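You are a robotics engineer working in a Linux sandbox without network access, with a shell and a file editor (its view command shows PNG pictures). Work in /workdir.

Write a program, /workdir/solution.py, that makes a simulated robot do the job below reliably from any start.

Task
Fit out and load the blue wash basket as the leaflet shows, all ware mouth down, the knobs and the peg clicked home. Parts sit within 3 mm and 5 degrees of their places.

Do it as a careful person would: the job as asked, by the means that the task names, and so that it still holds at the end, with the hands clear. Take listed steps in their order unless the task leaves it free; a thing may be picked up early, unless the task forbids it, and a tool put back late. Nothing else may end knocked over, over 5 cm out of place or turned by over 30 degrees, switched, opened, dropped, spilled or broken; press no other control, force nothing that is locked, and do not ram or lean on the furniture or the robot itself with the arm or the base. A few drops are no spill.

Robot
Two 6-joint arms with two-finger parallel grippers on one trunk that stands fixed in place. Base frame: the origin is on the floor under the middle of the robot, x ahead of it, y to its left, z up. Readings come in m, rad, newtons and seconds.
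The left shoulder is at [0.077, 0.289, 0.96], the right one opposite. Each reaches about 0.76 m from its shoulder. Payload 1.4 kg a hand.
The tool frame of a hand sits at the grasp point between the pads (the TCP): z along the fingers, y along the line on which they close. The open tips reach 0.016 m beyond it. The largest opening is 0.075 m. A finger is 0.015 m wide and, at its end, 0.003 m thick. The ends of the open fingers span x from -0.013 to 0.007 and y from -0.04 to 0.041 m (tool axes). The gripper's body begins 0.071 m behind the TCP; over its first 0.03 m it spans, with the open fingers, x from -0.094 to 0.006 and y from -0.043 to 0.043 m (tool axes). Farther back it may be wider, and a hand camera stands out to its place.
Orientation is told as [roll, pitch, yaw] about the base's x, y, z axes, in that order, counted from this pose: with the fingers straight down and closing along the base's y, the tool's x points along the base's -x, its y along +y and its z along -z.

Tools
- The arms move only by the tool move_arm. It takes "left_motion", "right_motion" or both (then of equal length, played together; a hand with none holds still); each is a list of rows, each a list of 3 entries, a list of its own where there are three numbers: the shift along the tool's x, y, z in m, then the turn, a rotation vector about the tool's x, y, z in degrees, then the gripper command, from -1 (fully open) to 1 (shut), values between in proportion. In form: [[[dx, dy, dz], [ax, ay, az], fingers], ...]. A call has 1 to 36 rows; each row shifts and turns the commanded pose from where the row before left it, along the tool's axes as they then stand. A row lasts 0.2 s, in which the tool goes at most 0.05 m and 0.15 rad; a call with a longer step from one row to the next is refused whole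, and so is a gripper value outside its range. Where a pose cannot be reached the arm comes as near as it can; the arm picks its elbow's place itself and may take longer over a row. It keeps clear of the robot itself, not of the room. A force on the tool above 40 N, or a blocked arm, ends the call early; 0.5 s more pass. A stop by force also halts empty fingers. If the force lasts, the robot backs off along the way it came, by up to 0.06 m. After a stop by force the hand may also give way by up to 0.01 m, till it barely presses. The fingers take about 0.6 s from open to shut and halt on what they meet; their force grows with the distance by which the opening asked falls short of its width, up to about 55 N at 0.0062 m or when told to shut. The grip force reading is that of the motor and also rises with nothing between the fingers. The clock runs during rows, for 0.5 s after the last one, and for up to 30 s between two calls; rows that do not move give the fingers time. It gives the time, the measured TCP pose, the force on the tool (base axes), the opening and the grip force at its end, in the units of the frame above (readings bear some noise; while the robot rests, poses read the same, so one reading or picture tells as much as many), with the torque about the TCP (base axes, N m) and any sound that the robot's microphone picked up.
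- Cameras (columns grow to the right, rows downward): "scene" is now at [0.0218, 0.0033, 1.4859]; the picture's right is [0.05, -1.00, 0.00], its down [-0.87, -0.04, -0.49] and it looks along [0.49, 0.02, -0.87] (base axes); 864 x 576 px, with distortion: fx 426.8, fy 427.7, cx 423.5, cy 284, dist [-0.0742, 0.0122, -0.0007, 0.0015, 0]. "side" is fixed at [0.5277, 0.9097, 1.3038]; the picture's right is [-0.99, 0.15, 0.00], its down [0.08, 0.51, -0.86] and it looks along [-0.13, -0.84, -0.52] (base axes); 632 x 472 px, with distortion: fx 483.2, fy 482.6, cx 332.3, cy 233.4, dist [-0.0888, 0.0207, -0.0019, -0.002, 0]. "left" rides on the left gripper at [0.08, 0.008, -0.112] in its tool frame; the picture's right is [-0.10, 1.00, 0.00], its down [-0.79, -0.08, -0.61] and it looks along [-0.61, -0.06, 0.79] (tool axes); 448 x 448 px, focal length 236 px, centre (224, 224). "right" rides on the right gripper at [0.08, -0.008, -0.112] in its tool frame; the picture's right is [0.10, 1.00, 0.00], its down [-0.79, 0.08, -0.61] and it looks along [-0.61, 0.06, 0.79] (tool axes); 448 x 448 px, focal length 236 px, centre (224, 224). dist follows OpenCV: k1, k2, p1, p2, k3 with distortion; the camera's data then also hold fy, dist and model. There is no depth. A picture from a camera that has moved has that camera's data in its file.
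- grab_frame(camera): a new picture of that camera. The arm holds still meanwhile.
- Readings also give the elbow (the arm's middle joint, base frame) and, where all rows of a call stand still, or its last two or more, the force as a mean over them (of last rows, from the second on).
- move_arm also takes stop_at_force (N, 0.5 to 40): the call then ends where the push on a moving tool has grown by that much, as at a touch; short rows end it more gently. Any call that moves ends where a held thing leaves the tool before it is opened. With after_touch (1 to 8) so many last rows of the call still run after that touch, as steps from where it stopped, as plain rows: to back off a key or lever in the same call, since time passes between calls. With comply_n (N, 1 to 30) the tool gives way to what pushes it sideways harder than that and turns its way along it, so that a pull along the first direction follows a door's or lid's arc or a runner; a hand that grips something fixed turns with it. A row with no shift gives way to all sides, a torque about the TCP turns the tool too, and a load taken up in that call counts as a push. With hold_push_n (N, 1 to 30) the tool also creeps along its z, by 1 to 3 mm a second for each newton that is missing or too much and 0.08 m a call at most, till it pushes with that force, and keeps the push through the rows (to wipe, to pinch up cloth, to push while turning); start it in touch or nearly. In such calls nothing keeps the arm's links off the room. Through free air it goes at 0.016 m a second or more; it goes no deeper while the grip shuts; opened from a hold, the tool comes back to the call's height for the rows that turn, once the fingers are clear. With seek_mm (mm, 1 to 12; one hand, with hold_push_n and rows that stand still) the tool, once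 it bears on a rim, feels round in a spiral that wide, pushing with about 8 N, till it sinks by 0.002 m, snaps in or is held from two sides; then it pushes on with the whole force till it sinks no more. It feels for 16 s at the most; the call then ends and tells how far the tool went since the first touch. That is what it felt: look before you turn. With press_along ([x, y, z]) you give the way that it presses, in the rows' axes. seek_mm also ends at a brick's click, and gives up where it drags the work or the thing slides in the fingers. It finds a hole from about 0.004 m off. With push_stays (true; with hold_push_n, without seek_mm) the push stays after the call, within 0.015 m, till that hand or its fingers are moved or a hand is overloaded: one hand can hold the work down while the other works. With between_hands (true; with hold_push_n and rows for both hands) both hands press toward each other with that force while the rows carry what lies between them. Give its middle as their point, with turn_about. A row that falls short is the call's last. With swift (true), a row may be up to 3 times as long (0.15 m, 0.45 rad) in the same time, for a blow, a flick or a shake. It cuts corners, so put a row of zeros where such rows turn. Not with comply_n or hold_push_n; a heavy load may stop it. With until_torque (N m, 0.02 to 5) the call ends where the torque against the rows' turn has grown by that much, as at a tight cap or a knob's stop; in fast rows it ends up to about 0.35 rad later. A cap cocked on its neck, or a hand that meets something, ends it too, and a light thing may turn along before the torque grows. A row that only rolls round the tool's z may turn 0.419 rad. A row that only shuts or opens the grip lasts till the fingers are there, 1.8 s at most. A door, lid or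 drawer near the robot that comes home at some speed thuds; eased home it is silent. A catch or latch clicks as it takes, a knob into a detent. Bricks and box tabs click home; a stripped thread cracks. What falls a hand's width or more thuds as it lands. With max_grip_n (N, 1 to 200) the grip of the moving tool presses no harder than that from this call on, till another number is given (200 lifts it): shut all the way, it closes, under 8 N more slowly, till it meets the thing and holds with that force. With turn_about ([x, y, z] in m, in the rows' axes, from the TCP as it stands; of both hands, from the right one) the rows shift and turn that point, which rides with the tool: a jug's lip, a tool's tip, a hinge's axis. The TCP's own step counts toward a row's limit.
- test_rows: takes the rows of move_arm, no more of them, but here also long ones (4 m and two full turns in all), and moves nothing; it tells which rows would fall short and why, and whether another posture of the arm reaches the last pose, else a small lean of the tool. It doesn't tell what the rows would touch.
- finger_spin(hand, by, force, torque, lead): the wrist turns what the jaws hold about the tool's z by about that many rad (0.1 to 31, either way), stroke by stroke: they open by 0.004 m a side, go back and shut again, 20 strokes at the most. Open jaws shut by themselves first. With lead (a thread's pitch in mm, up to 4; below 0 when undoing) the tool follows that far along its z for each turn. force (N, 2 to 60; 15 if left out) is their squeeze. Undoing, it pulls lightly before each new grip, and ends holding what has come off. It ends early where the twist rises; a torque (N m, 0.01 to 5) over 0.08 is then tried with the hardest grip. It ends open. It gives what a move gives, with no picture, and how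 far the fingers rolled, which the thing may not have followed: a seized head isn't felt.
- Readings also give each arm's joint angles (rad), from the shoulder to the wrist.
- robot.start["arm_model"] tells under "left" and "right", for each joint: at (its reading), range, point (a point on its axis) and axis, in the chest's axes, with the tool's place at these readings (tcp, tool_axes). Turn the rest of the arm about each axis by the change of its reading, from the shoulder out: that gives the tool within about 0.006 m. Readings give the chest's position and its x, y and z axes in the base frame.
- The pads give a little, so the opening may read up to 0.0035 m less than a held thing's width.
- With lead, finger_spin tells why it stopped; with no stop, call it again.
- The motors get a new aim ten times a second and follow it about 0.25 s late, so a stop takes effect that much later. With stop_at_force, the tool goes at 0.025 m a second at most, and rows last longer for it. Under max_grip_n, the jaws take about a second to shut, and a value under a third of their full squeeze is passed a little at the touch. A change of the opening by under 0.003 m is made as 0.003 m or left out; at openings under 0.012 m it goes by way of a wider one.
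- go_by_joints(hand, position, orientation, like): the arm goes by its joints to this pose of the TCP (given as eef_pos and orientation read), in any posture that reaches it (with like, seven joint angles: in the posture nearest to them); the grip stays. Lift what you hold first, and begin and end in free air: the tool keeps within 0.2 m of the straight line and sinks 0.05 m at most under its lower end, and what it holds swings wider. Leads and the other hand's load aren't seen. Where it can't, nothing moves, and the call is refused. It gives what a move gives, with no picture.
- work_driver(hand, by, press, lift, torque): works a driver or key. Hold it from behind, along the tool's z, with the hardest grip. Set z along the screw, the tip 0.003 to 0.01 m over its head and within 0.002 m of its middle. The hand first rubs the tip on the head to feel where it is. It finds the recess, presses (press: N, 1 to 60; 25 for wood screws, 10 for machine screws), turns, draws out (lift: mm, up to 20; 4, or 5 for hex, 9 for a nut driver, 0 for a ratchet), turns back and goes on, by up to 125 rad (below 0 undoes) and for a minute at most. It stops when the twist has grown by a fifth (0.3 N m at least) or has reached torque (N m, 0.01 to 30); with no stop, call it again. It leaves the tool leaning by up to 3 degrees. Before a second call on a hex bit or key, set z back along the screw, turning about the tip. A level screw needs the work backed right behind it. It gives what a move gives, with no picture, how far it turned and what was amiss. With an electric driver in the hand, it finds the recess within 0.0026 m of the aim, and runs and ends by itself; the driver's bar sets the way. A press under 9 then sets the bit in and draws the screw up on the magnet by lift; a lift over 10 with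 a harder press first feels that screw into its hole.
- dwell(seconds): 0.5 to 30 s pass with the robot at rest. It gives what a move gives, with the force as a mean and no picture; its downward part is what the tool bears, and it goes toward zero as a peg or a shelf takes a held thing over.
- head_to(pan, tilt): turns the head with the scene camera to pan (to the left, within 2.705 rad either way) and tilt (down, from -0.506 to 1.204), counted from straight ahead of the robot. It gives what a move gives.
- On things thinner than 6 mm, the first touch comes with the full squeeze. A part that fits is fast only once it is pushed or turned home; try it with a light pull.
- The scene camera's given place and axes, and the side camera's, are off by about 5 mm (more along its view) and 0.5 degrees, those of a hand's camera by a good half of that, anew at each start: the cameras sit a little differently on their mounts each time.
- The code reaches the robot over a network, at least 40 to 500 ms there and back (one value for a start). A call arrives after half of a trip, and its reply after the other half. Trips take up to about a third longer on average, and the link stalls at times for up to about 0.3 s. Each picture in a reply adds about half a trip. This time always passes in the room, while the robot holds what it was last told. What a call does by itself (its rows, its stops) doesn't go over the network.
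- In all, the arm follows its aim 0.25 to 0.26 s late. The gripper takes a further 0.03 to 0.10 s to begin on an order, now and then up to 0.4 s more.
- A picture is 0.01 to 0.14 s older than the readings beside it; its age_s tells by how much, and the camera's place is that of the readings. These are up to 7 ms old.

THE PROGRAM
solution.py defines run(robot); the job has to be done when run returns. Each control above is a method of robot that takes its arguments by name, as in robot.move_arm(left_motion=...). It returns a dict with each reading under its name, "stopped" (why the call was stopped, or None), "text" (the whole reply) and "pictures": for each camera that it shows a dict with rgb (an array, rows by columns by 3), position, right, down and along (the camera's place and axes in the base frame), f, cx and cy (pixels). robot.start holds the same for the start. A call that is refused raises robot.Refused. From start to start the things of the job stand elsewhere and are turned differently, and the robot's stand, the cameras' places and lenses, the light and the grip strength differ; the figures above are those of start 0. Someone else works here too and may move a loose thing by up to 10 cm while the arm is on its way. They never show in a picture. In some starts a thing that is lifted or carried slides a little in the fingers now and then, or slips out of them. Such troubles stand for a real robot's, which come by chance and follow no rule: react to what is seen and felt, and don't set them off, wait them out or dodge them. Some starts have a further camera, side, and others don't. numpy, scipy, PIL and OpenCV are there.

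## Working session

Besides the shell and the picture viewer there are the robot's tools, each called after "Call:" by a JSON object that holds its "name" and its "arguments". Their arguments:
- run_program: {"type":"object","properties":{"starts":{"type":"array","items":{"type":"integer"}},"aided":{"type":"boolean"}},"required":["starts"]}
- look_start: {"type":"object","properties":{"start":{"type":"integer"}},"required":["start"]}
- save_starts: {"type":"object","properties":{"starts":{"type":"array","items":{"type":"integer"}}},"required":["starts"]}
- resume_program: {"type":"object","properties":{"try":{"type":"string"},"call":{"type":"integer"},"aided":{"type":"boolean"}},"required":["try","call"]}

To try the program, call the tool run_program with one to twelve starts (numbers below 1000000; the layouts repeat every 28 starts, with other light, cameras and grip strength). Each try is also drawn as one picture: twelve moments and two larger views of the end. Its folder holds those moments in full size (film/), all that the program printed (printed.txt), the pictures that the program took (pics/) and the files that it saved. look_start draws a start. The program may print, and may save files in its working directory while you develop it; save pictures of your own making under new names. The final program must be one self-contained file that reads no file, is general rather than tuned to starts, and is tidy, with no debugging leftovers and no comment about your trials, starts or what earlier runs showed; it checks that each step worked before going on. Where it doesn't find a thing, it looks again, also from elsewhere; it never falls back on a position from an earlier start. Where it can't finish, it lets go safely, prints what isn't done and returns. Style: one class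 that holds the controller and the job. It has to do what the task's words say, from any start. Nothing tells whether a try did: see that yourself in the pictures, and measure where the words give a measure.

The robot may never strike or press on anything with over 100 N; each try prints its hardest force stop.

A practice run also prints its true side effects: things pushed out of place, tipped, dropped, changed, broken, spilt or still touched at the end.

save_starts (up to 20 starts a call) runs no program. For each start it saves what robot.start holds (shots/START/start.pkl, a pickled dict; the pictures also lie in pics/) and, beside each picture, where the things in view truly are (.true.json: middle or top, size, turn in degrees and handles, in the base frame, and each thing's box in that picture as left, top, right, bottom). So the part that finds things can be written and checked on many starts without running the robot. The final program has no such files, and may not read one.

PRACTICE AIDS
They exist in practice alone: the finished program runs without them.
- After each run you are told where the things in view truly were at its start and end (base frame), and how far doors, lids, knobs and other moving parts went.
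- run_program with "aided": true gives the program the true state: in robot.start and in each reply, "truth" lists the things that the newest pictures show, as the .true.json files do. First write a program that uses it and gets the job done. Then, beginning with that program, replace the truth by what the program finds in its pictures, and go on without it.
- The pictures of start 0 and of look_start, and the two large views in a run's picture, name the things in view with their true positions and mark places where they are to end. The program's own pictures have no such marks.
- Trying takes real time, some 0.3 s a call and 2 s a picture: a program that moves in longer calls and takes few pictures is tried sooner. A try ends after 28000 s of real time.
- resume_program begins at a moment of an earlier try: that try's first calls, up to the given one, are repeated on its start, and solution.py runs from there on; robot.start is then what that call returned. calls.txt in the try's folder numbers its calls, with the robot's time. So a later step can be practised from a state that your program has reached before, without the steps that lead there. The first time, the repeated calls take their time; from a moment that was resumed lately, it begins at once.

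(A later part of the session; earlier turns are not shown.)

```bash
cd /workdir && cat src/a_*.py src/b_*.py src/c_*.py
```

```text
"""Fits out and loads the wash basket: peg, dividers, ware mouth down, hold-down grid and lock knobs."""
from contextlib import suppress
from itertools import chain, count, islice, product
from types import SimpleNamespace as Record

import cv2
import numpy as np
from scipy.spatial.transform import Rotation

# ---------------------------------------------------------------- poses

TABLE = 0.74
UP = np.array([0.0, 0.0, 1.0])
FINGERS_DOWN = np.diag([-1.0, 1.0, -1.0])
SIDE = {"left": 1, "right": -1}
OTHER = {"left": "right", "right": "left"}
rad = np.radians


def rx(a):
    return np.array([[1, 0, 0], [0, np.cos(a), -np.sin(a)], [0, np.sin(a), np.cos(a)]])


def ry(a):
    return np.array([[np.cos(a), 0, np.sin(a)], [0, 1, 0], [-np.sin(a), 0, np.cos(a)]])


def rz(a):
    return np.array([[np.cos(a), -np.sin(a), 0], [np.sin(a), np.cos(a), 0], [0, 0, 1]])


def pose(place=(0, 0, 0), turn=None):
    T = np.eye(4)
    T[:3, 3] = place
    if turn is not None:
        T[:3, :3] = turn
    return T


def inv(T):
    return pose(-T[:3, :3].T @ T[:3, 3], T[:3, :3].T)


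def apply(T, points):
    return np.asarray(points) @ T[:3, :3].T + T[:3, 3]


def shifted(T, by):
    return pose(T[:3, 3] + by, T[:3, :3])


def to_pose(x):
    return pose(x[:3], cv2.Rodrigues(np.array(x[3:], float))[0])


def to_vector(T):
    return np.r_[T[:3, 3], Rotation.from_matrix(T[:3, :3]).as_rotvec()]


def yaw_of(T):
    return np.arctan2(T[1, 0], T[0, 0])


def wrap(a, period=2 * np.pi):
    return (a + period / 2) % period - period / 2


def unit(v):
    return v / (np.linalg.norm(v, axis=-1, keepdims=True) + 1e-12)


def tool_axes(yaw, tilt=0.0):
    """Tool axes with the fingers down; a positive tilt lowers the camera's side."""
    return rz(yaw) @ ry(-tilt) @ FINGERS_DOWN


def level_path(a, b):
    """Poses that slide and turn from a to b on the table, in small steps."""
    shift, turn = (b - a)[:3, 3], wrap(yaw_of(b) - yaw_of(a))
    n = int(max(np.linalg.norm(shift) / 0.012, abs(turn) / 0.07) + 0.8)
    return [pose(a[:3, 3] + shift * (i + 1) / n, rz(yaw_of(a) + turn * (i + 1) / n)) for i in range(n)]


def spread_out(points, gap):
    kept = []
    for point in points:
        if all(np.linalg.norm(point - other) > gap for other in kept):
            kept.append(point)
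    return kept


# ---------------------------------------------------------------- arm kinematics

JOINT_LOW = np.array([-2.5, -1.53, 0.3, -1.535, 0.035, -2.059])
JOINT_HIGH = np.array([2.5, 2.059, 3.05, 1.535, 3.1, 2.059])
UPPER_ARM, FOREARM, WRIST = 0.264, np.array([0.245, 0, 0.06]), 0.074
WRIST_TO_TCP = np.array([-0.044, 0, -0.1663])


def links(hand, q):
    """The places of shoulder, elbow, wrist and wrist pivot, and the tool's pose."""
    s = SIDE[hand]
    plane = rz(-s * q[0])
    shoulder = np.array([0.06, 0.3 * s, 0.96]) + plane @ [0.02, 0, 0]
    elbow = shoulder + plane @ ry(q[1]) @ [0, 0, UPPER_ARM]
    wrist = elbow + plane @ ry(q[1] + q[2] - np.pi / 2) @ FOREARM
    turn = plane @ ry(q[1] + q[2] + q[3] - np.pi)
    pivot = wrist - WRIST * turn[:, 2]
    turn = turn @ rx(s * (q[4] - np.pi / 2)) @ rz(s * q[5])
    return shoulder, elbow, wrist, pivot, pose(pivot + turn @ WRIST_TO_TCP, turn @ FINGERS_DOWN)


def forward(hand, q):
    return links(hand, q)[-1]


def joint_path(a, b, step=0.085):
    """Joint angles from a to b, by that many rad a row at the most, easing out and in."""
    most = np.abs((b - a) * [1, 1, 0.8, 0.7, 0.7, 0.65]).max()
    n = int(most / step) + 1
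    return [a + (b - a) * share for share in [0.3 / n, *np.arange(1, n) / n, 1 - 0.3 / n, 1]] if most > 0.002 else [b]


def inverse(hand, T):
    """The six joint angles for a tool pose, or None when it is out of reach."""
    s = SIDE[hand]
    turn = T[:3, :3] @ FINGERS_DOWN
    w = T[:3, 3] - turn @ WRIST_TO_TCP - [0.06, 0.3 * s, 0.96]
    azimuth = np.arctan2(w[1], w[0])
    M = rz(-azimuth) @ turn
    pitch = np.arctan2(M[0, 2], M[2, 2])
    r, z = np.hypot(w[0], w[1]) - 0.02 + WRIST * np.sin(pitch), w[2] + WRIST * np.cos(pitch)
    fore = np.linalg.norm(FOREARM)
    cosine = (r * r + z * z - UPPER_ARM**2 - fore**2) / (2 * UPPER_ARM * fore)
    if abs(cosine) > 1:
        return None
    bend = np.arccos(cosine)
    shoulder = np.arctan2(r, z) - np.arctan2(fore * np.sin(bend), UPPER_ARM + fore * cosine)
    elbow = bend + np.arctan2(FOREARM[2], FOREARM[0])
    return np.array([-s * azimuth, shoulder, elbow, pitch + np.pi - shoulder - elbow,
                     np.pi / 2 - s * np.arcsin(np.clip(M[1, 2], -1, 1)), s * np.arctan2(M[1, 0], M[1, 1])])


# ---------------------------------------------------------------- shapes
# A box is (x0, x1, y0, y1, z0, z1), a round is (x, y, z0, z1, r0, r1) and an
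# edge point is (place, tangent, outward direction), all in the thing's frame.


def line_edges(a, b, outward, n):
    a, b = np.array(a, float), np.array(b, float)
    t = (np.arange(n)[:, None] + 0.5) / n
    return np.c_[a + t * (b - a), np.tile(unit(b - a), (n, 1)), np.tile(outward, (n, 1))]


def frame_edges(x0, x1, y0, y1, z, nx, ny, sign=1):
    return np.vstack([line_edges([x0, y0, z], [x1, y0, z], [0, -sign, 0], nx),
                      line_edges([x0, y1, z], [x1, y1, z], [0, sign, 0], nx),
                      line_edges([x0, y0, z], [x0, y1, z], [-sign, 0, 0], ny),
                      line_edges([x1, y0, z], [x1, y1, z], [sign, 0, 0], ny)])


def circle(n):
    a = np.arange(n) * 2 * np.pi / n
    return np.c_[np.cos(a), np.sin(a), 0 * a]


def box_corners(b):
    return np.array([[x, y, z] for x in b[:2] for y in b[2:4] for z in b[4:]], float)


def round_corners(r, n=40):
    return np.vstack([circle(n) * r[4] + [r[0], r[1], r[2]], circle(n) * r[5] + [r[0], r[1], r[3]]])


def shape(colour, boxes=(), rounds=(), hulls=None, edges=()):
    if hulls is None:
        hulls = [box_corners(b) for b in boxes] + [round_corners(r) for r in rounds]
    return Record(colour=colour, boxes=np.array(boxes, float).reshape(-1, 6), hulls=hulls,
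                  rounds=np.array(rounds, float).reshape(-1, 6), edges=np.vstack([np.zeros((0, 9)), *edges]),
                  size=np.abs(np.vstack(hulls)).max(0) + 0.02)


def surface(form):
    """Points all over a shape."""
    boxes = [list(product(*(np.linspace(a, b, int((b - a) / 0.022) + 2) for a, b in zip(box[::2], box[1::2]))))
             for box in form.boxes]
    return np.vstack(boxes + [round_corners(r, 8) for r in form.rounds])


def hidden(eye, points, solids):
    """Which of the points cannot be seen from the eye because one of the (shape, pose) is between."""
    out = np.zeros(len(points), bool)
    for form, T in solids:
        p = apply(inv(T), points)
        d = apply(inv(T), eye) - p + 1e-9
        near = 0.001 / np.linalg.norm(d, axis=1)
        for b in form.boxes:
            t0, t1 = (b[0::2] - p) / d, (b[1::2] - p) / d
            out |= np.minimum(np.maximum(t0, t1).min(1), 1) > np.maximum(np.minimum(t0, t1).max(1), 0) + near
        for x, y, z0, z1, r0, r1 in form.rounds:
            t0, t1, o = (z0 - p[:, 2]) / d[:, 2], (z1 - p[:, 2]) / d[:, 2], p[:, :2] - [x, y]
            a = (d[:, :2] ** 2).sum(1)
            mid = -(o * d[:, :2]).sum(1) / a
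            half = np.sqrt(np.maximum(mid**2 - ((o * o).sum(1) - max(r0, r1) ** 2) / a, 0))
            out |= (np.minimum(np.minimum(np.maximum(t0, t1), mid + half), 1)
                    > np.maximum(np.maximum(np.minimum(t0, t1), mid - half), 0) + near)
    return out


def gaps(spheres, solids):
    """For each set of spheres (x, y, z, radius), how far it stays from the solids."""
    return (distance(spheres[..., :3].reshape(-1, 3), solids).reshape(spheres.shape[:2]) - spheres[..., 3]).min(1)


def sphere_gaps(spheres, others):
    """For each set of spheres, how far it stays from the other spheres."""
    apart = np.linalg.norm(spheres[:, :, None, :3] - others[:, :3], axis=-1)
    return (apart - spheres[:, :, None, 3] - others[:, 3]).min((1, 2))


def distance(points, solids):
    """The distance of each point from the nearest of the (shape, pose), up to 0.1 m; negative inside."""
    out = np.full(len(points), 0.1)
    for form, T in solids:
        p = apply(inv(T), points)
        near = np.flatnonzero((np.abs(p) < form.size + 0.06).all(1))
        p, least = p[near], out[near]
        for b in form.boxes:
            d = np.maximum(b[0::2] - p, p - b[1::2])
            least = np.minimum(least, np.linalg.norm(np.maximum(d, 0), axis=1) + np.minimum(d.max(1), 0))
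        for x, y, z0, z1, r0, r1 in form.rounds:
            side = np.hypot(p[:, 0] - x, p[:, 1] - y) - np.interp(p[:, 2], [z0, z1], [r0, r1])
            end = np.maximum(z0 - p[:, 2], p[:, 2] - z1)
            least = np.minimum(least, np.hypot(np.maximum(side, 0), np.maximum(end, 0))
                               + np.minimum(np.maximum(side, end), 0))
        out[near] = least
    return out



# ---------------------------------------------------------------- the hand

CAMERA_IN_TOOL = {
    hand: pose([0.0801, 0.0079 * s, -0.1119 - 0.0007 * s], Rotation.from_matrix(
        [[-0.0976 * s, -0.7871, -0.6091], [0.9952, -0.0772 * s, -0.0597 * s], [0, -0.612, 0.7908]]).as_matrix())
    for hand, s in SIDE.items()}
FULL_OPENING = 0.075
PAD = np.array([-0.0005, 0, 0.009])
# Sections of a finger from the tip up: z, x of the back edge, x of the front edge, thickness.
FINGER = [(0.0169, 0.0035, 0.0036, 0.0034), (0.007, -0.0126, 0.0055, 0.0037), (-0.003, -0.0213, 0.0055, 0.0055),
          (-0.013, -0.0292, 0.0055, 0.0074), (-0.03, -0.043, 0.0055, 0.0148), (-0.061, -0.0716, 0.0055, 0.0275)]


def finger_hulls(opening):
    sections = []
    for z, back, front, thickness in FINGER:
        gap = 0.04 * max(0, 0.007 - z)
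        sections.append(np.array([[back, gap, z], [front, thickness, z], [min(front, 0.004), gap, z]]))
    return [(np.vstack(pair) + [0, opening / 2, 0]) * [1, s, 1]
            for s in (1, -1) for pair in zip(sections, sections[1:])]


FINGER_LEVELS = np.arange(0.016, -0.06, -0.0033)
FINGER_SPHERES = 8 * len(FINGER_LEVELS)


def hand_spheres(hand, opening):
    """Spheres (x, y, z, radius) that stand for the fingers, the gripper's body and the camera."""
    table = np.array(FINGER[::-1])
    sections = zip(FINGER_LEVELS, *(np.interp(FINGER_LEVELS, table[:, 0], table[:, i]) for i in (1, 2, 3)))
    spheres = [(x, s * (opening / 2 + y), z, 0.001) for z, back, front, thickness in sections for s in (1, -1)
               for x in (back, front) for y in (0.001, thickness)]
    spheres += [(x, y, -0.083, 0.016) for x in (-0.082, -0.044, -0.006) for y in (-0.032, 0, 0.032)]
    spheres += [(-0.044, 0, z, 0.036) for z in (-0.115, -0.15, -0.18)]
    spheres += [(x, 0, -0.125, 0.015) for x in (0.01, 0.035, 0.06)] + [(0.088, 0.008 * SIDE[hand], -0.128, 0.018)]
    return np.array(spheres)


def hand_shape(opening):
    """Boxes that stand for the hand where it blocks a view."""
    fingers = [(back, 0.0055, *sorted((s * opening / 2, s * (opening / 2 + thickness))), z0, z1) for s in (1, -1)
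               for z0, z1, back, thickness in ((-0.003, 0.014, -0.012, 0.004), (-0.03, -0.003, -0.034, 0.01),
                                               (-0.071, -0.03, -0.062, 0.022))]
    return shape("dark", fingers + [(-0.094, 0.006, -0.043, 0.043, -0.22, -0.071), (0, 0.105, -0.026, 0.026, -0.145, -0.11)])


def arm_spheres(hand, q):
    """Spheres round the wrist's motors and the forearm, in the base frame."""
    _, elbow, wrist, pivot, T = links(hand, q)
    outward = rz(-SIDE[hand] * q[5]).T @ [1, 0, 0] @ (T[:3, :3] @ FINGERS_DOWN).T
    return np.array([[*wrist, 0.05], [*(wrist + elbow) / 2, 0.055], [*(pivot + 0.06 * outward), 0.04],
                     [*(pivot + 0.06 * outward + 0.6 * (wrist - pivot)), 0.04]])


# ---------------------------------------------------------------- the things
# The basket's frame lies on the table under its middle, x toward a handle, the socket at -y.

FLOOR, RIM, HANDLE_TOP, STUD_TOP = 0.0075, 0.0455, 0.0785, 0.099
INNER, OUTER, POST, HOLE_PITCH = 0.0975, 0.1015, 0.1115, 0.01322
WALLS = [(INNER, OUTER, -OUTER, OUTER, 0, RIM), (-OUTER, -INNER, -OUTER, OUTER, 0, RIM),
         (-OUTER, OUTER, INNER, OUTER, 0, RIM), (-OUTER, OUTER, -OUTER, -INNER, 0, RIM)]
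HANDLES = [(0.1017, 0.1213, -0.04, 0.04, 0, HANDLE_TOP), (-0.1213, -0.1017, -0.04, 0.04, 0, HANDLE_TOP)]
BASKET = shape(
    "blue", WALLS + HANDLES + [(-INNER, INNER, -INNER, INNER, 0, FLOOR)],
    [(POST, 0, 0, STUD_TOP, 0.004, 0.004), (-POST, 0, 0, STUD_TOP, 0.004, 0.004), (0, -POST, 0, RIM, 0.01, 0.01)],
    [box_corners(b) for b in HANDLES + [(-OUTER, OUTER, -OUTER, OUTER, 0.0035, RIM)]],
    [frame_edges(x - 0.0038, x + 0.0038, y - 0.0038, y + 0.0038, FLOOR, 1, 1, -1)
     for x in np.arange(-7, 8) * HOLE_PITCH for y in np.arange(-7, 8) * HOLE_PITCH])
BASKET_TOP_EDGES = np.vstack([frame_edges(-OUTER, OUTER, -OUTER, OUTER, RIM, 40, 40),
                              frame_edges(-INNER, INNER, -INNER, INNER, RIM, 40, 40, -1)]
                             + [frame_edges(*b[:4], HANDLE_TOP, 5, 16) for b in HANDLES])
BASKET_BOUNDS, BASKET_SURROUNDS = (
    shape("blue", [np.add(box, margin * np.array([-1, 1, -1, 1, 0, 0.6])) for box in HANDLES + [(*(-OUTER, OUTER) * 2, 0, RIM)]])
    for margin in (0.004, 0.045))
BASKET_FOOT = np.vstack([frame_edges(*b[:4], 0.004, n, n)[:, :3] for b, n in zip([(-OUTER, OUTER) * 2] + HANDLES, (16, 5, 5))]
                        + [box_corners((-OUTER, OUTER, -OUTER, OUTER, 0.004, 0.004)), 0.01 * circle(8) + [0, -POST, 0.004]])

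# The trays' frames lie on the table under the middle of the ware and of the dividers.
TRAY_TOP, WARE_PITCH = 0.008, 0.083
WARE_TRAY = shape("white", [(-0.198, 0.126, -0.126, 0.126, 0, TRAY_TOP)])
RACK_TRAY = shape("white", [(-0.073, 0.256, -0.13, 0.13, 0, TRAY_TOP)])
HOLDER_PLACE, HOLDER_TOP = [-0.164, -0.085, 0], 0.023
PEG_HOLDER = shape("white", rounds=[(0, 0, 0, HOLDER_TOP, 0.01, 0.01)])
RAILS = shape("white", [(-0.06, 0.06, y - 0.008, y + 0.008, 0, 0.02) for y in (-0.073, 0.073)])

# Room that the hands keep out of: the table, the robot's stand and, from the ware tray, the leaflet and the wall.
TABLE_TOP = (shape("grey", [(0, 2, -2, 2, 0, TABLE)]), np.eye(4))
STAND = (shape("grey", [(-0.4, 0.2, -0.6, 0.6, 0, 0.905)]), np.eye(4))
BACKDROP = shape("grey", [(0.135, 0.5, -0.15, 0.45, 0, 0.3), (-0.6, 0.5, -0.6, -0.33, 0, 0.8)])

# A part's frame lies in its middle (the peg's in the middle of its head), z up as it is to end.
CELL = 0.065


def turned_shape(colour, heights, radii, middle):
    return shape(colour, rounds=[(0, 0, z0 - middle, z1 - middle, r0, r1)
                                 for z0, z1, r0, r1 in zip(heights, heights[1:], radii, radii[1:])])


def divider_shape(colour, slots):
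    """A plate with two slots in its upper (slots = 1) or lower edge."""
    def plate(corners):
        return np.array([[x, y, z * slots] for x, z in corners for y in (-0.0015, 0.0015)])

    hulls = [plate([(-0.095, -0.019), (0.095, -0.019), (0.097, -0.017), (-0.097, -0.017), (0.097, 0), (-0.097, 0)])]
    for a, b in ((-0.097, -0.0347), (-0.0305, 0.0305), (0.0347, 0.097)):
        hulls.append(plate([(a, -0.01), (b, -0.01), (a, 0.014), (b, 0.014), (a + 0.0025, 0.019), (b - 0.0025, 0.019)]))
    return shape(colour, [(-0.097, 0.097, -0.0015, 0.0015, -0.019, 0.019)], hulls=hulls)


GRID_PITCH = np.array([0.0195, 0.0214])
GRID_HOLES = [frame_edges(x - 0.0072, x + 0.0072, y - 0.0081, y + 0.0081, -0.009, 2, 2, -1)
              for x in np.arange(-4.5, 5) * GRID_PITCH[0] for y in np.arange(-3.5, 4) * GRID_PITCH[1]]
GRID_BORDER = [line_edges([a * x0, b * y0, -0.009], [a * x1, b * y1, -0.009], [a * ox, b * oy, 0], n)
               for a in (1, -1) for b in (1, -1)
               for x0, y0, x1, y1, ox, oy, n in ((0, 0.088, 0.1, 0.088, 0, 1, 16), (0.1, 0.035, 0.1, 0.088, 1, 0, 9),
                                                 (0.1, 0.035, 0.1225, 0.035, 0, 1, 5),
                                                 (0.1225, 0, 0.1225, 0.035, 1, 0, 8))]
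GRID_SHAPE = shape("grey", [(-0.1, 0.1, -0.088, 0.088, -0.013, -0.009), (-0.1225, 0.1225, -0.035, 0.035, -0.013, -0.009),
                            (-0.03, 0.03, -0.006, 0.006, -0.009, 0.013)], edges=GRID_HOLES + GRID_BORDER)


def grasp(height, tilt, along=0.0, yaw=0.0):
    """The tool's pose in a part's frame, with the pads at that height and so far along it toward the camera."""
    return pose(turn=rz(yaw)) @ pose([-along, 0, height], tool_axes(0, rad(tilt))) @ pose(-PAD)


def grip_tilt(G):
    """The tilt in degrees of a grasp across a part's axis; not a number for one along it."""
    return np.degrees(np.arctan2(-G[2, 0], -G[2, 2])) if abs(G[2, 1]) < 0.5 else np.nan


def make_kind(name, form, grip_at, width, squeeze, entry, places, turn=0.0):
    """A sort of part: where and how hard it is gripped, and how far above its place it starts to engage."""
    corners, is_round = np.vstack(form.hulls), len(form.rounds) > 0
    if is_round:
        tilts = [-135, -120, -105, -90, -75, -60, -52, -46, -40, -30, -20, -10, 0,
                 10, 18, 25, 31, 36, 40, 43, 46, 52, 56, 60, 64, 75, 90, 105, 120, 135]
        grasps = [(grasp(grip_at * np.sign(90 - abs(tilt)), tilt), width) for tilt in tilts]
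        if name == "peg":
            grasps = [(G if abs(tilt) < 30 else grasp(0, tilt) @ pose([0, 0, -0.003]), width)
                      for tilt, (G, _) in zip(tilts, grasps)]
        low, high = corners[:, 2].min(), corners[:, 2].max()
        grasps += [(pose([0, 0, (low + high) / 2], rx(s * np.pi / 2)) @ grasp(0, 0), high - low) for s in (1, -1)]
    else:
        along = 0.02 if width < 0.005 else 0.0
        grasps = [(grasp(grip_at, tilt, along), width) for tilt in (-10, 0, 10, 18, 25, 31, 36, 40)]
        if form is GRID_SHAPE:
            grasps += [(grasp(grip_at, tilt, yaw=np.pi / 2), 0.06) for tilt in (0, 10, 18, 25, 31, 36, 40)]
    below = -corners[:, 2].min()
    feet = np.array([[x, 0, -below] for x in ([0] if is_round else corners[:, 0].max() * np.array([-1, 1]))])
    spins = np.array([pose(turn=rz(rad(a))) for a in range(0, 360, 10 if is_round else 180)])
    leans = [ry(share * np.arctan2(corners[:, 0].max(), below)) for share in (-0.56, -0.3, 0, 0.3, 0.56)]
    leaning = np.array([spin @ pose((-(corners @ lean[2]).min() - below) * UP, lean) for lean in leans for spin in spins])
    return Record(name=name, form=form, corners=corners, below=below, feet=feet, surface=surface(form), round=is_round,
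                  grasps=grasps, spins=spins, leaning=leaning, leeway=0.011 if width < 0.025 else 0.014, squeeze=squeeze,
                  entry=entry, places=[pose([x, y, z + below], rz(turn)) for x, y, z in places])


def ware_row(y):
    return [(x, y, FLOOR) for x in (-CELL, 0, CELL)]


PEG = make_kind("peg", turned_shape("purple", [0, 0.0015, 0.013, 0.0131, 0.028, 0.031],
                                    [0.0026, 0.0038, 0.0038, 0.01, 0.01, 0.008], 0.022),
                0.002, 0.02, 40, 0.013, [(0, -POST, RIM - 0.013)])
LOWER = make_kind("lower divider", divider_shape("orange", 1), 0.009, 0.003, 20, 0.038,
                  [(0, CELL / 2, FLOOR), (0, -CELL / 2, FLOOR)])
UPPER = make_kind("upper divider", divider_shape("yellow", -1), 0.009, 0.003, 20, 0.038,
                  [(-CELL / 2, 0, FLOOR), (CELL / 2, 0, FLOOR)], np.pi / 2)
SAUCE_POT = make_kind("sauce pot", turned_shape("steel", [0, 0.003, 0.058, 0.062], [0.0262, 0.0246, 0.0201, 0.018], 0.031),
                      0.018, 0.042, 14, 0.038, ware_row(CELL))
TASTING_CUP = make_kind("tasting cup", turned_shape("red", [0, 0.064, 0.066], [0.0241, 0.0182, 0.0174], 0.033),
                        0.019, 0.039, 12, 0.038, ware_row(0))
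MILK_POT = make_kind("milk pot", turned_shape("green", [0, 0.008, 0.02, 0.04, 0.056, 0.061],
                                              [0.0243, 0.0213, 0.0223, 0.0225, 0.0216, 0.0181], 0.0305),
                     0.017, 0.044, 14, 0.038, ware_row(-CELL))
GRID = make_kind("grid", GRID_SHAPE, 0.003, 0.012, 45, STUD_TOP - HANDLE_TOP, [(0, 0, HANDLE_TOP)])
KNOB = make_kind("knob", turned_shape("dark", [0, 0.015, 0.018, 0.02], [0.0114, 0.0114, 0.0104, 0.006], 0.01),
                 0.0025, 0.022, 45, STUD_TOP - HANDLE_TOP - 0.004,
                 [(-POST, 0, HANDLE_TOP + 0.004), (POST, 0, HANDLE_TOP + 0.004)])
WARE, DIVIDERS, PUSH_FITS = (SAUCE_POT, TASTING_CUP, MILK_POT), (LOWER, UPPER), (PEG, KNOB)
STEPS = (PEG, *DIVIDERS, *WARE, GRID, KNOB)


# Ways to take hold of the basket, by a wall or by the end of a handle, each with the opening that it needs.
BASKET_GRASPS = [(pose(turn=rz(side * np.pi / 2)) @ pose([along * s, out, 0], rz(way)) @ grasp(height, tilt, 0.007), opening)
                 for sides, along, out, height, opening in ((range(4), 0.066, INNER + 0.002, RIM - 0.013, 0.021),
                                                            ((1, 3), 0.034, POST, HANDLE_TOP - 0.01, 0.033))
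                 for side, s, way, tilt in product(sides, (1, -1), (0, np.pi), (0, 15, 30))]

def stroke_point(slope):
    """Where the peg's head is, from the holder's top, when its pin slopes so much toward the holder and touches it."""
    height = min(PEG.below * np.cos(max(slope, 0)) - 0.008, 0.014)
    return np.array([-0.0137 - (PEG.below * np.sin(slope) if slope > 0 else height * np.tan(slope)), 0, height])


# The tilts of a grasp in which a peg or knob is pushed home: from, to and best.
PUSH_TILTS, BEST_TILT = (-1, 26), 15
```

```bash
cd /workdir && cat src/d_*.py src/e_*.py
```

```text
# ---------------------------------------------------------------- pictures

CONTRAST = {"blue": lambda r, g, b: b - r, "orange": lambda r, g, b: r - 0.8 * g - 0.2 * b,
            "yellow": lambda r, g, b: g - b, "red": lambda r, g, b: r - g, "green": lambda r, g, b: g - r,
            "purple": lambda r, g, b: 70 * np.log((np.minimum(r, b) + 8) / (g + 8)),
            "dark": lambda r, g, b: -40 * np.log(8 + np.maximum(g, b)), "white": lambda r, g, b: (r + g) / 2}
HUES = {"blue": (205, 240), "orange": (11, 32), "yellow": (36, 62), "red": (-12, 10), "green": (105, 165),
        "purple": (262, 315)}


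def make_view(picture):
    """A picture as a white-balanced pinhole view, with the camera's pose as it was read."""
    rgb, f = picture["rgb"].astype(np.float32), picture["f"]
    K = np.array([[f, 0, picture["cx"] - 0.5], [0, f, picture["cy"] - 0.5], [0, 0, 1]])
    valid = np.ones(rgb.shape[:2], np.uint8)
    if "dist" in picture:
        lens = K.copy()
        lens[1, 1] = picture.get("fy", f)
        maps = cv2.initUndistortRectifyMap(lens, np.array(picture["dist"]), None, K, rgb.shape[1::-1], cv2.CV_32FC1)
        rgb = cv2.remap(rgb, *maps, cv2.INTER_CUBIC).clip(0, 255)
    valid[:2], valid[-2:], valid[:, :2], valid[:, -2:] = 0, 0, 0, 0
    some = rgb[::6, ::6].reshape(-1, 3)
    grey = some[(some.min(1) > 0.7 * some.max(1)) & (some.min(1) > 60) & (some.max(1) < 240)]
    if len(grey) > 50:
        rgb /= np.median(grey / grey.mean(1, keepdims=True), axis=0).astype(np.float32)
    axes = Rotation.from_matrix(np.array([picture[k] for k in ("right", "down", "along")]).T).as_matrix()
    return Record(rgb=rgb, f=f, centre=K[:2, 2], T=pose(picture["position"], axes), valid=valid, cache={})


def project(view, T, points):
    """The pixels of points given in the frame T."""
    p = apply(inv(view.T) @ T, points)
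    return view.centre + view.f * p[..., :2] / np.maximum(p[..., 2:], 0.01)


def on_plane(view, pixels, z):
    """Where the rays through the pixels meet the level plane at height z."""
    xy = (np.asarray(pixels, float) - view.centre) / view.f
    rays = np.concatenate([xy, np.ones_like(xy[..., :1])], -1) @ view.T[:3, :3].T
    return view.T[:3, 3] + rays * (z - view.T[2, 3]) / np.minimum(rays[..., 2:], -1e-3)


def sample(image, pixels, border=cv2.BORDER_REPLICATE):
    flat = pixels.reshape(-1, 2).astype(np.float32)
    padded = np.vstack([flat, np.zeros((256 - len(flat) % 256, 2), np.float32)]).reshape(-1, 256, 2)
    values = cv2.remap(image, padded, None, cv2.INTER_LINEAR, borderMode=border)
    return values.reshape((-1,) + image.shape[2:])[:len(flat)].reshape(pixels.shape[:-1] + image.shape[2:])


def is_valid(view, pixels):
    return sample(view.valid, pixels, cv2.BORDER_CONSTANT) > 0


def contrast(view, colour):
    """A picture in which things of that colour are bright; for steel and grey, all three channels."""
    if colour not in view.cache:
        image = cv2.GaussianBlur(view.rgb, (0, 0), 0.6)
        view.cache[colour] = CONTRAST[colour](*cv2.split(image)) if colour in CONTRAST else image
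    return view.cache[colour]


def colour_mask(view, colour):
    if "hsv" not in view.cache:
        view.cache["hsv"] = cv2.cvtColor(cv2.GaussianBlur(view.rgb, (0, 0), 0.7), cv2.COLOR_RGB2HSV)
    hue, saturation, value = cv2.split(view.cache["hsv"])
    coloured = (saturation > 0.42) & (saturation * value > 16)
    if colour in HUES:
        low, high = HUES[colour]
        return (coloured & ((hue - low) % 360 < high - low)).astype(np.uint8)
    if colour != "dark":
        return (~coloured).astype(np.uint8)
    size = int(0.045 * view.f / (view.T[2, 3] - TABLE)) | 1
    around = cv2.morphologyEx(cv2.blur(value, (5, 5)), cv2.MORPH_CLOSE, np.ones((size, size)))
    return (~coloured & (value < 0.6 * around) & (value < 0.6 * np.percentile(value[::8, ::8], 85))).astype(np.uint8)


def fill_hull(image, pixels, value):
    hull = cv2.convexHull(np.clip(pixels, -2000, 3000).astype(np.float32))
    cv2.fillConvexPoly(image, np.round(hull * 16).astype(np.int32), value, cv2.LINE_8, 4)


def without(view, hulls, T, border=1):
    """The view with the silhouette of those convex pieces left out."""
    covered = np.zeros_like(view.valid)
    for corners in hulls:
        if apply(inv(view.T) @ T, corners)[:, 2].min() > 0.01:
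            fill_hull(covered, project(view, T, corners), 1)
    return Record(**{**vars(view), "valid": view.valid * (1 - cv2.dilate(covered, np.ones((3, 3)), iterations=border))})


def without_spheres(view, spheres):
    valid = view.valid.copy()
    for (x, y, z), radius in zip(apply(inv(view.T), spheres[:, :3]), spheres[:, 3]):
        if z > 0.05:
            cv2.circle(valid, (view.centre + view.f * np.array([x, y]) / z).astype(int), int(view.f * radius / z) + 1, 0, -1)
    return Record(**{**vars(view), "valid": valid})


def outline(view, hulls, T, spacing=4.0):
    """Points on the silhouette of a union of convex pieces, and its outward normals in the picture."""
    rings = []
    for corners in hulls:
        pixels = project(view, T, corners)
        order = cv2.convexHull(pixels.astype(np.float32), returnPoints=False)[:, 0]
        step = np.roll(pixels[order], -1, 0) - pixels[order]
        rings.append((corners[order], pixels[order], step, unit(np.c_[step[:, 1], -step[:, 0]])))
    points, normals = [], []
    for ring in rings:
        corners, pixels, step, normal = ring
        run = np.r_[0, np.cumsum(np.linalg.norm(step, axis=1) + 1e-9)]
        at = np.linspace(0, run[-1], int(np.clip(run[-1] / spacing, 24, 300)), endpoint=False)
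        i = np.searchsorted(run, at, "right") - 1
        t = ((at - run[i]) / (run[i + 1] - run[i]))[:, None]
        beyond = pixels[i] + t * step[i] + 0.4 * normal[i]
        free = np.ones(len(at), bool)
        for other in rings:
            if other is not ring:
                free &= (beyond @ other[3].T - (other[1] * other[3]).sum(1)).max(1) > 0
        points.append((corners[i] + t * (np.roll(corners, -1, 0)[i] - corners[i]))[free])
        normals.append(normal[i][free])
    return np.vstack(points), np.vstack(normals)


def edge_normals(view, edges, T):
    pixels = project(view, T, edges[:, :3])
    along = project(view, T, edges[:, :3] + 1e-4 * edges[:, 3:6]) - pixels
    outward = project(view, T, edges[:, :3] + 1e-4 * edges[:, 6:]) - pixels
    normals = unit(np.c_[along[:, 1], -along[:, 0]])
    return edges[:, :3], normals * np.sign((normals * outward).sum(1))[:, None]


def find_edges(view, image, pixels, normals, reach):
    """How far along each normal the image falls (or, in colour, changes) most steeply, and how steeply."""
    step = max(0.5, reach / 16)
    s = np.arange(-reach - 2 * step, reach + 2.1 * step, step)
    line = pixels[:, None] + s[:, None] * normals[:, None]
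    values = sample(image, line)
    fall = values[:, :-2] - values[:, 2:]
    if image.ndim == 3:
        fall = np.linalg.norm(fall, axis=2)
    fall, s = fall * is_valid(view, line)[:, 1:-1], s[1:-1]
    peaks = (fall[:, 1:-1] >= fall[:, :-2]) & (fall[:, 1:-1] > fall[:, 2:])
    k = (fall[:, 1:-1] * peaks * np.exp(-0.5 * (s[1:-1] / reach) ** 2)).argmax(1) + 1
    i = np.arange(len(k))
    a, b, c = fall[i, k - 1], fall[i, k], fall[i, k + 1]
    between = np.clip(0.5 * (a - c) / np.minimum(a - 2 * b + c, -1e-6), -1, 1)
    return s[k] + step * between, np.maximum(b, 0) * peaks[i, k - 1]


def doubt(shift, turn, T=None):
    """A pose's covariance from its spread along and about its own axes or, with T, those that T is given in."""
    axes = np.eye(6) if T is None else np.kron(np.eye(2), T[:3, :3].T)
    return axes @ np.diag(np.r_[np.ones(3) * shift, np.ones(3) * turn] ** 2) @ axes.T


def moved_doubt(covariance, T):
    """The covariance of a pose that is fixed to an uncertain one, which lies at T as seen from it."""
    lever = np.kron(np.eye(2), T[:3, :3])
    lever[:3, 3:] = np.cross(T[:3, 3], T[:3, :3].T).T
    return lever @ covariance @ lever.T


def fit_edges(view, image, model, T, covariance, reaches, solids=(), prior=None, strong=20.0):
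    """Moves the pose T till the model's edge points lie on the image's edges.

    model(T) gives the points and their normals; the covariance tells how far the pose may lie from the prior.
    Blur makes things look a little swollen or shrunk, so that is fitted too. The result holds the pose,
    the information that the image gave, and the share of the edges found.
    """
    prior, weight, swell = T if prior is None else prior, np.linalg.inv(covariance), 0.0
    result = Record(T=T, score=0.0, count=0, information=np.zeros((6, 6)))
    for reach in reaches:
        points, normals = model(T)
        pixels = project(view, T, points)
        seen = is_valid(view, pixels) & (apply(inv(view.T) @ T, points)[:, 2] > 0.02)
        seen[seen] = ~hidden(view.T[:3, 3], apply(T, points[seen]), solids)
        if seen.sum() < 8:
            return result
        points, normals, pixels = points[seen], normals[seen], pixels[seen]
        offset, strength = find_edges(view, image, pixels, normals, reach)
        target, trust = pixels + offset[:, None] * normals, np.clip(strength / strong, 0, 1) ** 2
        noise = 0.35 + 0.12 * reach
        for scale in (4 * noise, 2 * noise, noise, noise):
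            C = inv(view.T) @ T
            p = apply(C, points)
            error = ((target - project(view, T, points)) * normals).sum(1)
            g = np.c_[normals, -(normals * p[:, :2]).sum(1) / p[:, 2]] * view.f / p[:, 2:] @ C[:3, :3]
            J = np.c_[g, np.cross(points, g)]
            w = trust / (1 + ((error - swell) / scale) ** 2) ** 2 / noise**2 * min(0.5, 150 / len(points))
            share = w / (w.sum() + 1 / 0.8**2)
            weighted = (J - share @ J) * w[:, None]
            information = J.T @ weighted
            step = np.linalg.solve(information + weight, weighted.T @ error - weight @ to_vector(inv(prior) @ T))
            T, swell = T @ to_pose(step), share @ (error - J @ step)
        found = np.sqrt(trust) * np.exp(-0.5 * ((error - np.clip(swell, -0.8, 0.8)) / (1.5 * noise)) ** 2)
        result = Record(T=T, score=found.mean(), count=found.sum(), information=information,
                        points=points, pixels=pixels, normals=normals, found=found, swell=swell)
    return result


def visible_edges(view, edges, form):
    """A model for fit_edges: those of the edges that the thing itself does not hide."""
    def model(T):
        return edge_normals(view, edges[~hidden(view.T[:3, 3], apply(T, edges[:, :3]), [(form, T)])], T)
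    return model


def fit_basket(view, T, covariance, solids=(), coarse=False):
    """The basket's pose from its silhouette (if coarse), then its rim and handles, then the floor's holes."""
    start = T
    if coarse:
        size = int(0.016 * view.f / np.linalg.norm(view.T[:3, 3] - T[:3, 3])) | 1
        mask = cv2.morphologyEx(colour_mask(view, "blue"), cv2.MORPH_CLOSE,
                                cv2.getStructuringElement(cv2.MORPH_ELLIPSE, (size, size)))
        T = fit_edges(view, cv2.GaussianBlur(100 * mask.astype(np.float32), (0, 0), size / 10),
                      lambda T: outline(view, BASKET.hulls, T), T, covariance,
                      [3 * size, 2 * size, size, 0.6 * size, 0.3 * size + 1], solids).T
    image = contrast(view, "blue")
    rim = fit_edges(view, image, visible_edges(view, BASKET_TOP_EDGES, BASKET), T, covariance, [7, 5, 3], solids, start)
    fit = fit_edges(view, image, visible_edges(view, np.vstack([BASKET.edges, BASKET_TOP_EDGES]), BASKET), rim.T,
                    covariance, [4, 3, 2, 2], solids, start)
    fit.rim, fit.stray = rim.score, stray_share(view, fit.T)
    return fit


def stray_share(view, T):
    """The share of the blue around a basket at T that does not belong to it."""
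    pixels = np.argwhere((colour_mask(view, "blue") * view.valid)[::3, ::3])[:, ::-1] * 3.0
    inside, near = (hidden(view.T[:3, 3], on_plane(view, pixels, TABLE), [(form, T)]).sum()
                    for form in (BASKET_BOUNDS, BASKET_SURROUNDS))
    return 1 - inside / max(near, 1)


def find_basket(view, like=None):
    """The basket's pose from the scene camera, or None. Which way round it is goes by the socket, or is like that."""
    mask = cv2.morphologyEx(colour_mask(view, "blue"), cv2.MORPH_CLOSE, np.ones((5, 5)))
    n, _, stats, middles = cv2.connectedComponentsWithStats(mask)
    fits = []
    for i in 1 + np.argsort(-stats[1:, 4])[:2]:
        if stats[i, 4] > 1500:
            middle = on_plane(view, middles[i], TABLE + 0.025)
            fits += [fit_basket(view, pose([*middle[:2], TABLE], rz(turn)),
                                doubt([0.03, 0.03, 0.002], [0.004, 0.004, 0.4]), coarse=True)
                     for turn in rad(np.arange(0, 180, 18))]
    best = max(fits, key=lambda fit: fit.count, default=None)
    if best is None or best.score < 0.15:
        return None
    T = pose([*best.T[:2, 3], TABLE], rz(yaw_of(best.T)))
    socket, opposite = (find_ring(view, best.T @ pose([0, y, RIM]), 0.002)[0] for y in (-POST, POST))
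    right_way = socket > opposite if like is None else T[:3, 0] @ like[:3, 0] > 0
    return T if right_way else T @ pose(turn=rz(np.pi))


def find_ring(view, T, reach):
    """How clearly a white ring with a dark hole shows near the origin of the frame T, and where."""
    steps = np.arange(-reach, reach + 1e-6, 0.001)
    image, middles = contrast(view, "white"), np.array(list(product(steps, steps, [0])))
    ring = sample(image, project(view, T, middles[:, None] + np.vstack([0.006 * circle(12), 0.008 * circle(12)])))
    hole = sample(image, project(view, T, middles[:, None] + np.vstack([0.001 * circle(3), 0.003 * circle(8)])))
    values = np.percentile(ring, 20, axis=1) - hole.mean(1)
    return values.max(), apply(T, middles[values.argmax()])


def attitudes(kind, fallen):
    """The ways in which a part can rest on a level surface: as it is to end and, if fallen, others."""
    if not kind.round:
        turns = [rz(a) for a in rad(np.arange(0, 180, 3))]
        return turns + [turn @ rx(np.pi / 2) for turn in turns] * fallen
    return [np.eye(3)] + ([rx(np.pi)] + [rz(a) @ ry(np.pi / 2) for a in rad(np.arange(0, 360, 20))]) * fallen


def resting_height(kind, turn):
    """The height of a part's middle over the surface that it rests on; the peg lies on its head or stands in its holder."""
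    if kind is PEG and turn[2, 2] > -0.8:
        return 0.024 if turn[2, 2] > 0.8 else 0.01
    return -(kind.corners @ turn[2]).min()


def scan(view, kind, turns, support, allowed):
    """Slides the part's silhouette over the picture; gives (score, pose) for its best places, best first."""
    mask = colour_mask(view, kind.form.colour)
    soft = cv2.GaussianBlur(mask.astype(np.float32), (0, 0), 0.7)
    pixel = (view.T[2, 3] - TABLE) / view.f
    stride = max(1, int(0.003 / pixel + 0.5)) if kind.form.colour != "steel" else max(2, int(0.003 / pixel))
    spots = np.argwhere((cv2.dilate(mask, np.ones((3, 3))) * view.valid)[::stride, ::stride])[:, ::-1] * float(stride)
    spots = spots[allowed(on_plane(view, spots, TABLE + TRAY_TOP + kind.below))]
    tiles, found = (spots // 48) @ [1, 100], []
    for tile in np.unique(tiles):
        at = spots[tiles == tile]
        ground = support(on_plane(view, at.mean(0), TABLE + TRAY_TOP + kind.below))
        for turn in turns:
            z = ground + resting_height(kind, turn)
            T = pose(on_plane(view, at.mean(0), z), turn)
            points, normals = outline(view, kind.form.hulls, T, 0.008 / pixel)
            rim = (project(view, T, points) - at.mean(0))[::1 + len(points) // 60]
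            step = normals[::1 + len(points) // 60] * max(1.0, 0.7 * stride)
            inner, outer = at[:, None] + rim - step, at[:, None] + rim + step
            seen = is_valid(view, outer)
            if kind.form.colour == "steel":
                image = contrast(view, "steel")
                edge = np.minimum(np.linalg.norm(sample(image, inner) - sample(image, outer), axis=2) / 40, 1)
                edge *= sample(soft, inner)
            else:
                edge = sample(soft, inner) - sample(soft, outer)
            body = sample(soft, at[:, None] + 0.6 * rim)
            score = (edge * seen).sum(1) / (seen.sum(1) + 0.2 * (~seen).sum(1)) * (0.3 + 0.7 * body.mean(1))
            for i in np.argsort(-score)[:1 if len(turns) > 2 else 4]:
                found.append((score[i], pose(on_plane(view, at[i], z), turn)))
    return sorted(found, key=lambda f: -f[0])


def fit_part(view, kind, T, covariance, reach, solids=()):
    """Refines a part's pose from up to reach pixels away."""
    reaches, colour = [r for r in (24, 16, 11, 7, 4.5) if r <= reach] + [3], kind.form.colour
    fit = Record(T=T)
    if kind is GRID:
        edges = kind.form.edges
        for stage in (reaches, [3, 2, 2]):
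            bars = edges[:, :3] - 0.0025 * edges[:, 6:]
            pixels = project(view, fit.T, bars)
            pixels = pixels[is_valid(view, pixels) & ~hidden(view.T[:3, 3], apply(fit.T, bars), solids)]
            grey = np.median(sample(view.rgb, pixels), axis=0) if len(pixels) else 0
            image = -np.sqrt(((contrast(view, "grey") - grey) ** 2).sum(2) + 25)
            fit = fit_edges(view, image, visible_edges(view, edges, kind.form), fit.T, covariance, stage, solids, T, 14)
    else:
        for stage, image in ((reaches, colour), ([2.5, 2], "steel" if kind.round else colour)):
            fit = fit_edges(view, contrast(view, image), lambda T: outline(view, kind.form.hulls, T, 2.5), fit.T,
                            covariance, stage, solids, T, 14)
    fit.prior, fit.covariance = covariance, np.linalg.inv(np.linalg.inv(covariance) + fit.information)
    return fit


def colour_share(view, kind, fit):
    """How well the inside of a fitted outline has the part's colour, from 0 to 1."""
    if kind is GRID or not fit.count:
        return 1.0
    inside = fit.pixels - fit.normals * (3 if kind.round else 1.2) * min(1, 0.3 / (view.T[2, 3] - TABLE) + 0.2)
    inside = inside[is_valid(view, inside)]
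    return min(1, 1.4 * sample(colour_mask(view, kind.form.colour), inside).sum() / max(1, len(inside)))


def track_part(view, kind, T, covariance, loose, solids=()):
    """The best fit near the expected pose or, when one is clearly better, as far off as loose allows.

    A divider's long edges fit wherever it lies along them, so its ends count apart.
    """
    best, slides = None, (0.015, -0.015, 0.03, -0.03) if kind in DIVIDERS and loose[0, 0] > 0.005**2 else ()
    for reach, share, slide in [(7, 0, 0), (11, 0.25, 0), (24, 1, 0)] + [(16, 1, slide) for slide in slides]:
        fit = fit_part(view, kind, T @ pose([slide, 0, 0]), covariance + share * loose, reach, solids)
        fit.score *= 0.5 + 0.5 * colour_share(view, kind, fit)
        if slides and fit.count:
            ends = np.abs(fit.points[:, 0]) > 0.094
            fit.score *= 0.5 + 0.5 * (fit.found[ends].sum() + 0.5) / (ends.sum() + 1)
        if best is None or fit.score > best.score + 0.12 and fit.count > best.count:
            best = fit
        if best.score > 0.7 or not loose.any():
            break
    return best


def find_part(view, kind, support, allowed, known=(), fallen=False):
    """Fits of a part of that kind that rests where allowed says and is none of the known solids, best first."""
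    colour, height = kind.form.colour, view.T[2, 3] - TABLE
    for form, T in known:
        if form.colour == colour or colour not in HUES and form.colour in ("grey", "dark", "steel"):
            view = without(view, form.hulls, T)
    guesses = scan_grid(view, allowed) if kind is GRID else scan(view, kind, attitudes(kind, fallen), support, allowed)
    fits, tried, lean = [], [], 0.25 if fallen and height < 0.4 else 0.02
    for score, T in guesses:
        if len(tried) > 4 + 8 * fallen or score < 0.2:
            break
        if all(np.linalg.norm(T[:3, 3] - other[:3, 3]) > 0.012 or T[:3, 2] @ other[:3, 2] < 0.85 for other in tried):
            tried.append(T)
            fit = fit_part(view, kind, T, doubt([0.006, 0.006, 0.003], [lean, lean, 0.2], T), 3 + 1.2 / height, known)
            fit.score *= colour_share(view, kind, fit)
            fit.rank = fit.score * score
            fits.append(fit)
    return sorted((fit for fit in fits if fit.score > 0.3), key=lambda fit: -fit.rank)


def scan_grid(view, allowed):
    """Matches the grid's pattern of edges with a view of the table from above; gives (score, pose)."""
    cell, z = 0.002, TABLE + TRAY_TOP + 0.004
    ground = np.stack(np.meshgrid(np.arange(0.1, 1.0, cell), np.arange(-0.45, 0.85, cell), [z], indexing="ij"), -1)[:, :, 0]
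    wanted = allowed(ground.reshape(-1, 3)).reshape(ground.shape[:2])
    pixels = project(view, np.eye(4), ground)
    top = sample(contrast(view, "white"), pixels)
    energy = np.sqrt(np.hypot(cv2.Sobel(top, -1, 1, 0, ksize=1), cv2.Sobel(top, -1, 0, 1, ksize=1)))
    energy *= sample(colour_mask(view, "grey") * view.valid, pixels, cv2.BORDER_CONSTANT)
    edges, found = GRID_SHAPE.edges, []
    marks = np.vstack([edges[:, :3] + t * edges[:, 3:6] for t in (-0.003, -0.001, 0.001, 0.003)])
    for angle in rad(np.arange(0, 180, 3)):
        template = np.zeros((151, 151), np.float32)
        template[tuple(np.round((marks @ rz(angle).T)[:, :2] / cell + 75).astype(int).T)] = 1
        match = cv2.matchTemplate(energy, cv2.GaussianBlur(template, (0, 0), 0.7), cv2.TM_CCOEFF_NORMED)
        match *= wanted[75:-75, 75:-75] * (match == cv2.dilate(match, np.ones((7, 7))))
        for i in np.argsort(-match, axis=None)[:3]:
            row, column = np.unravel_index(i, match.shape)
            found.append((match[row, column], pose(ground[row + 75, column + 75] + 0.009 * UP, rz(angle))))
    return sorted(found, key=lambda f: -f[0])
```

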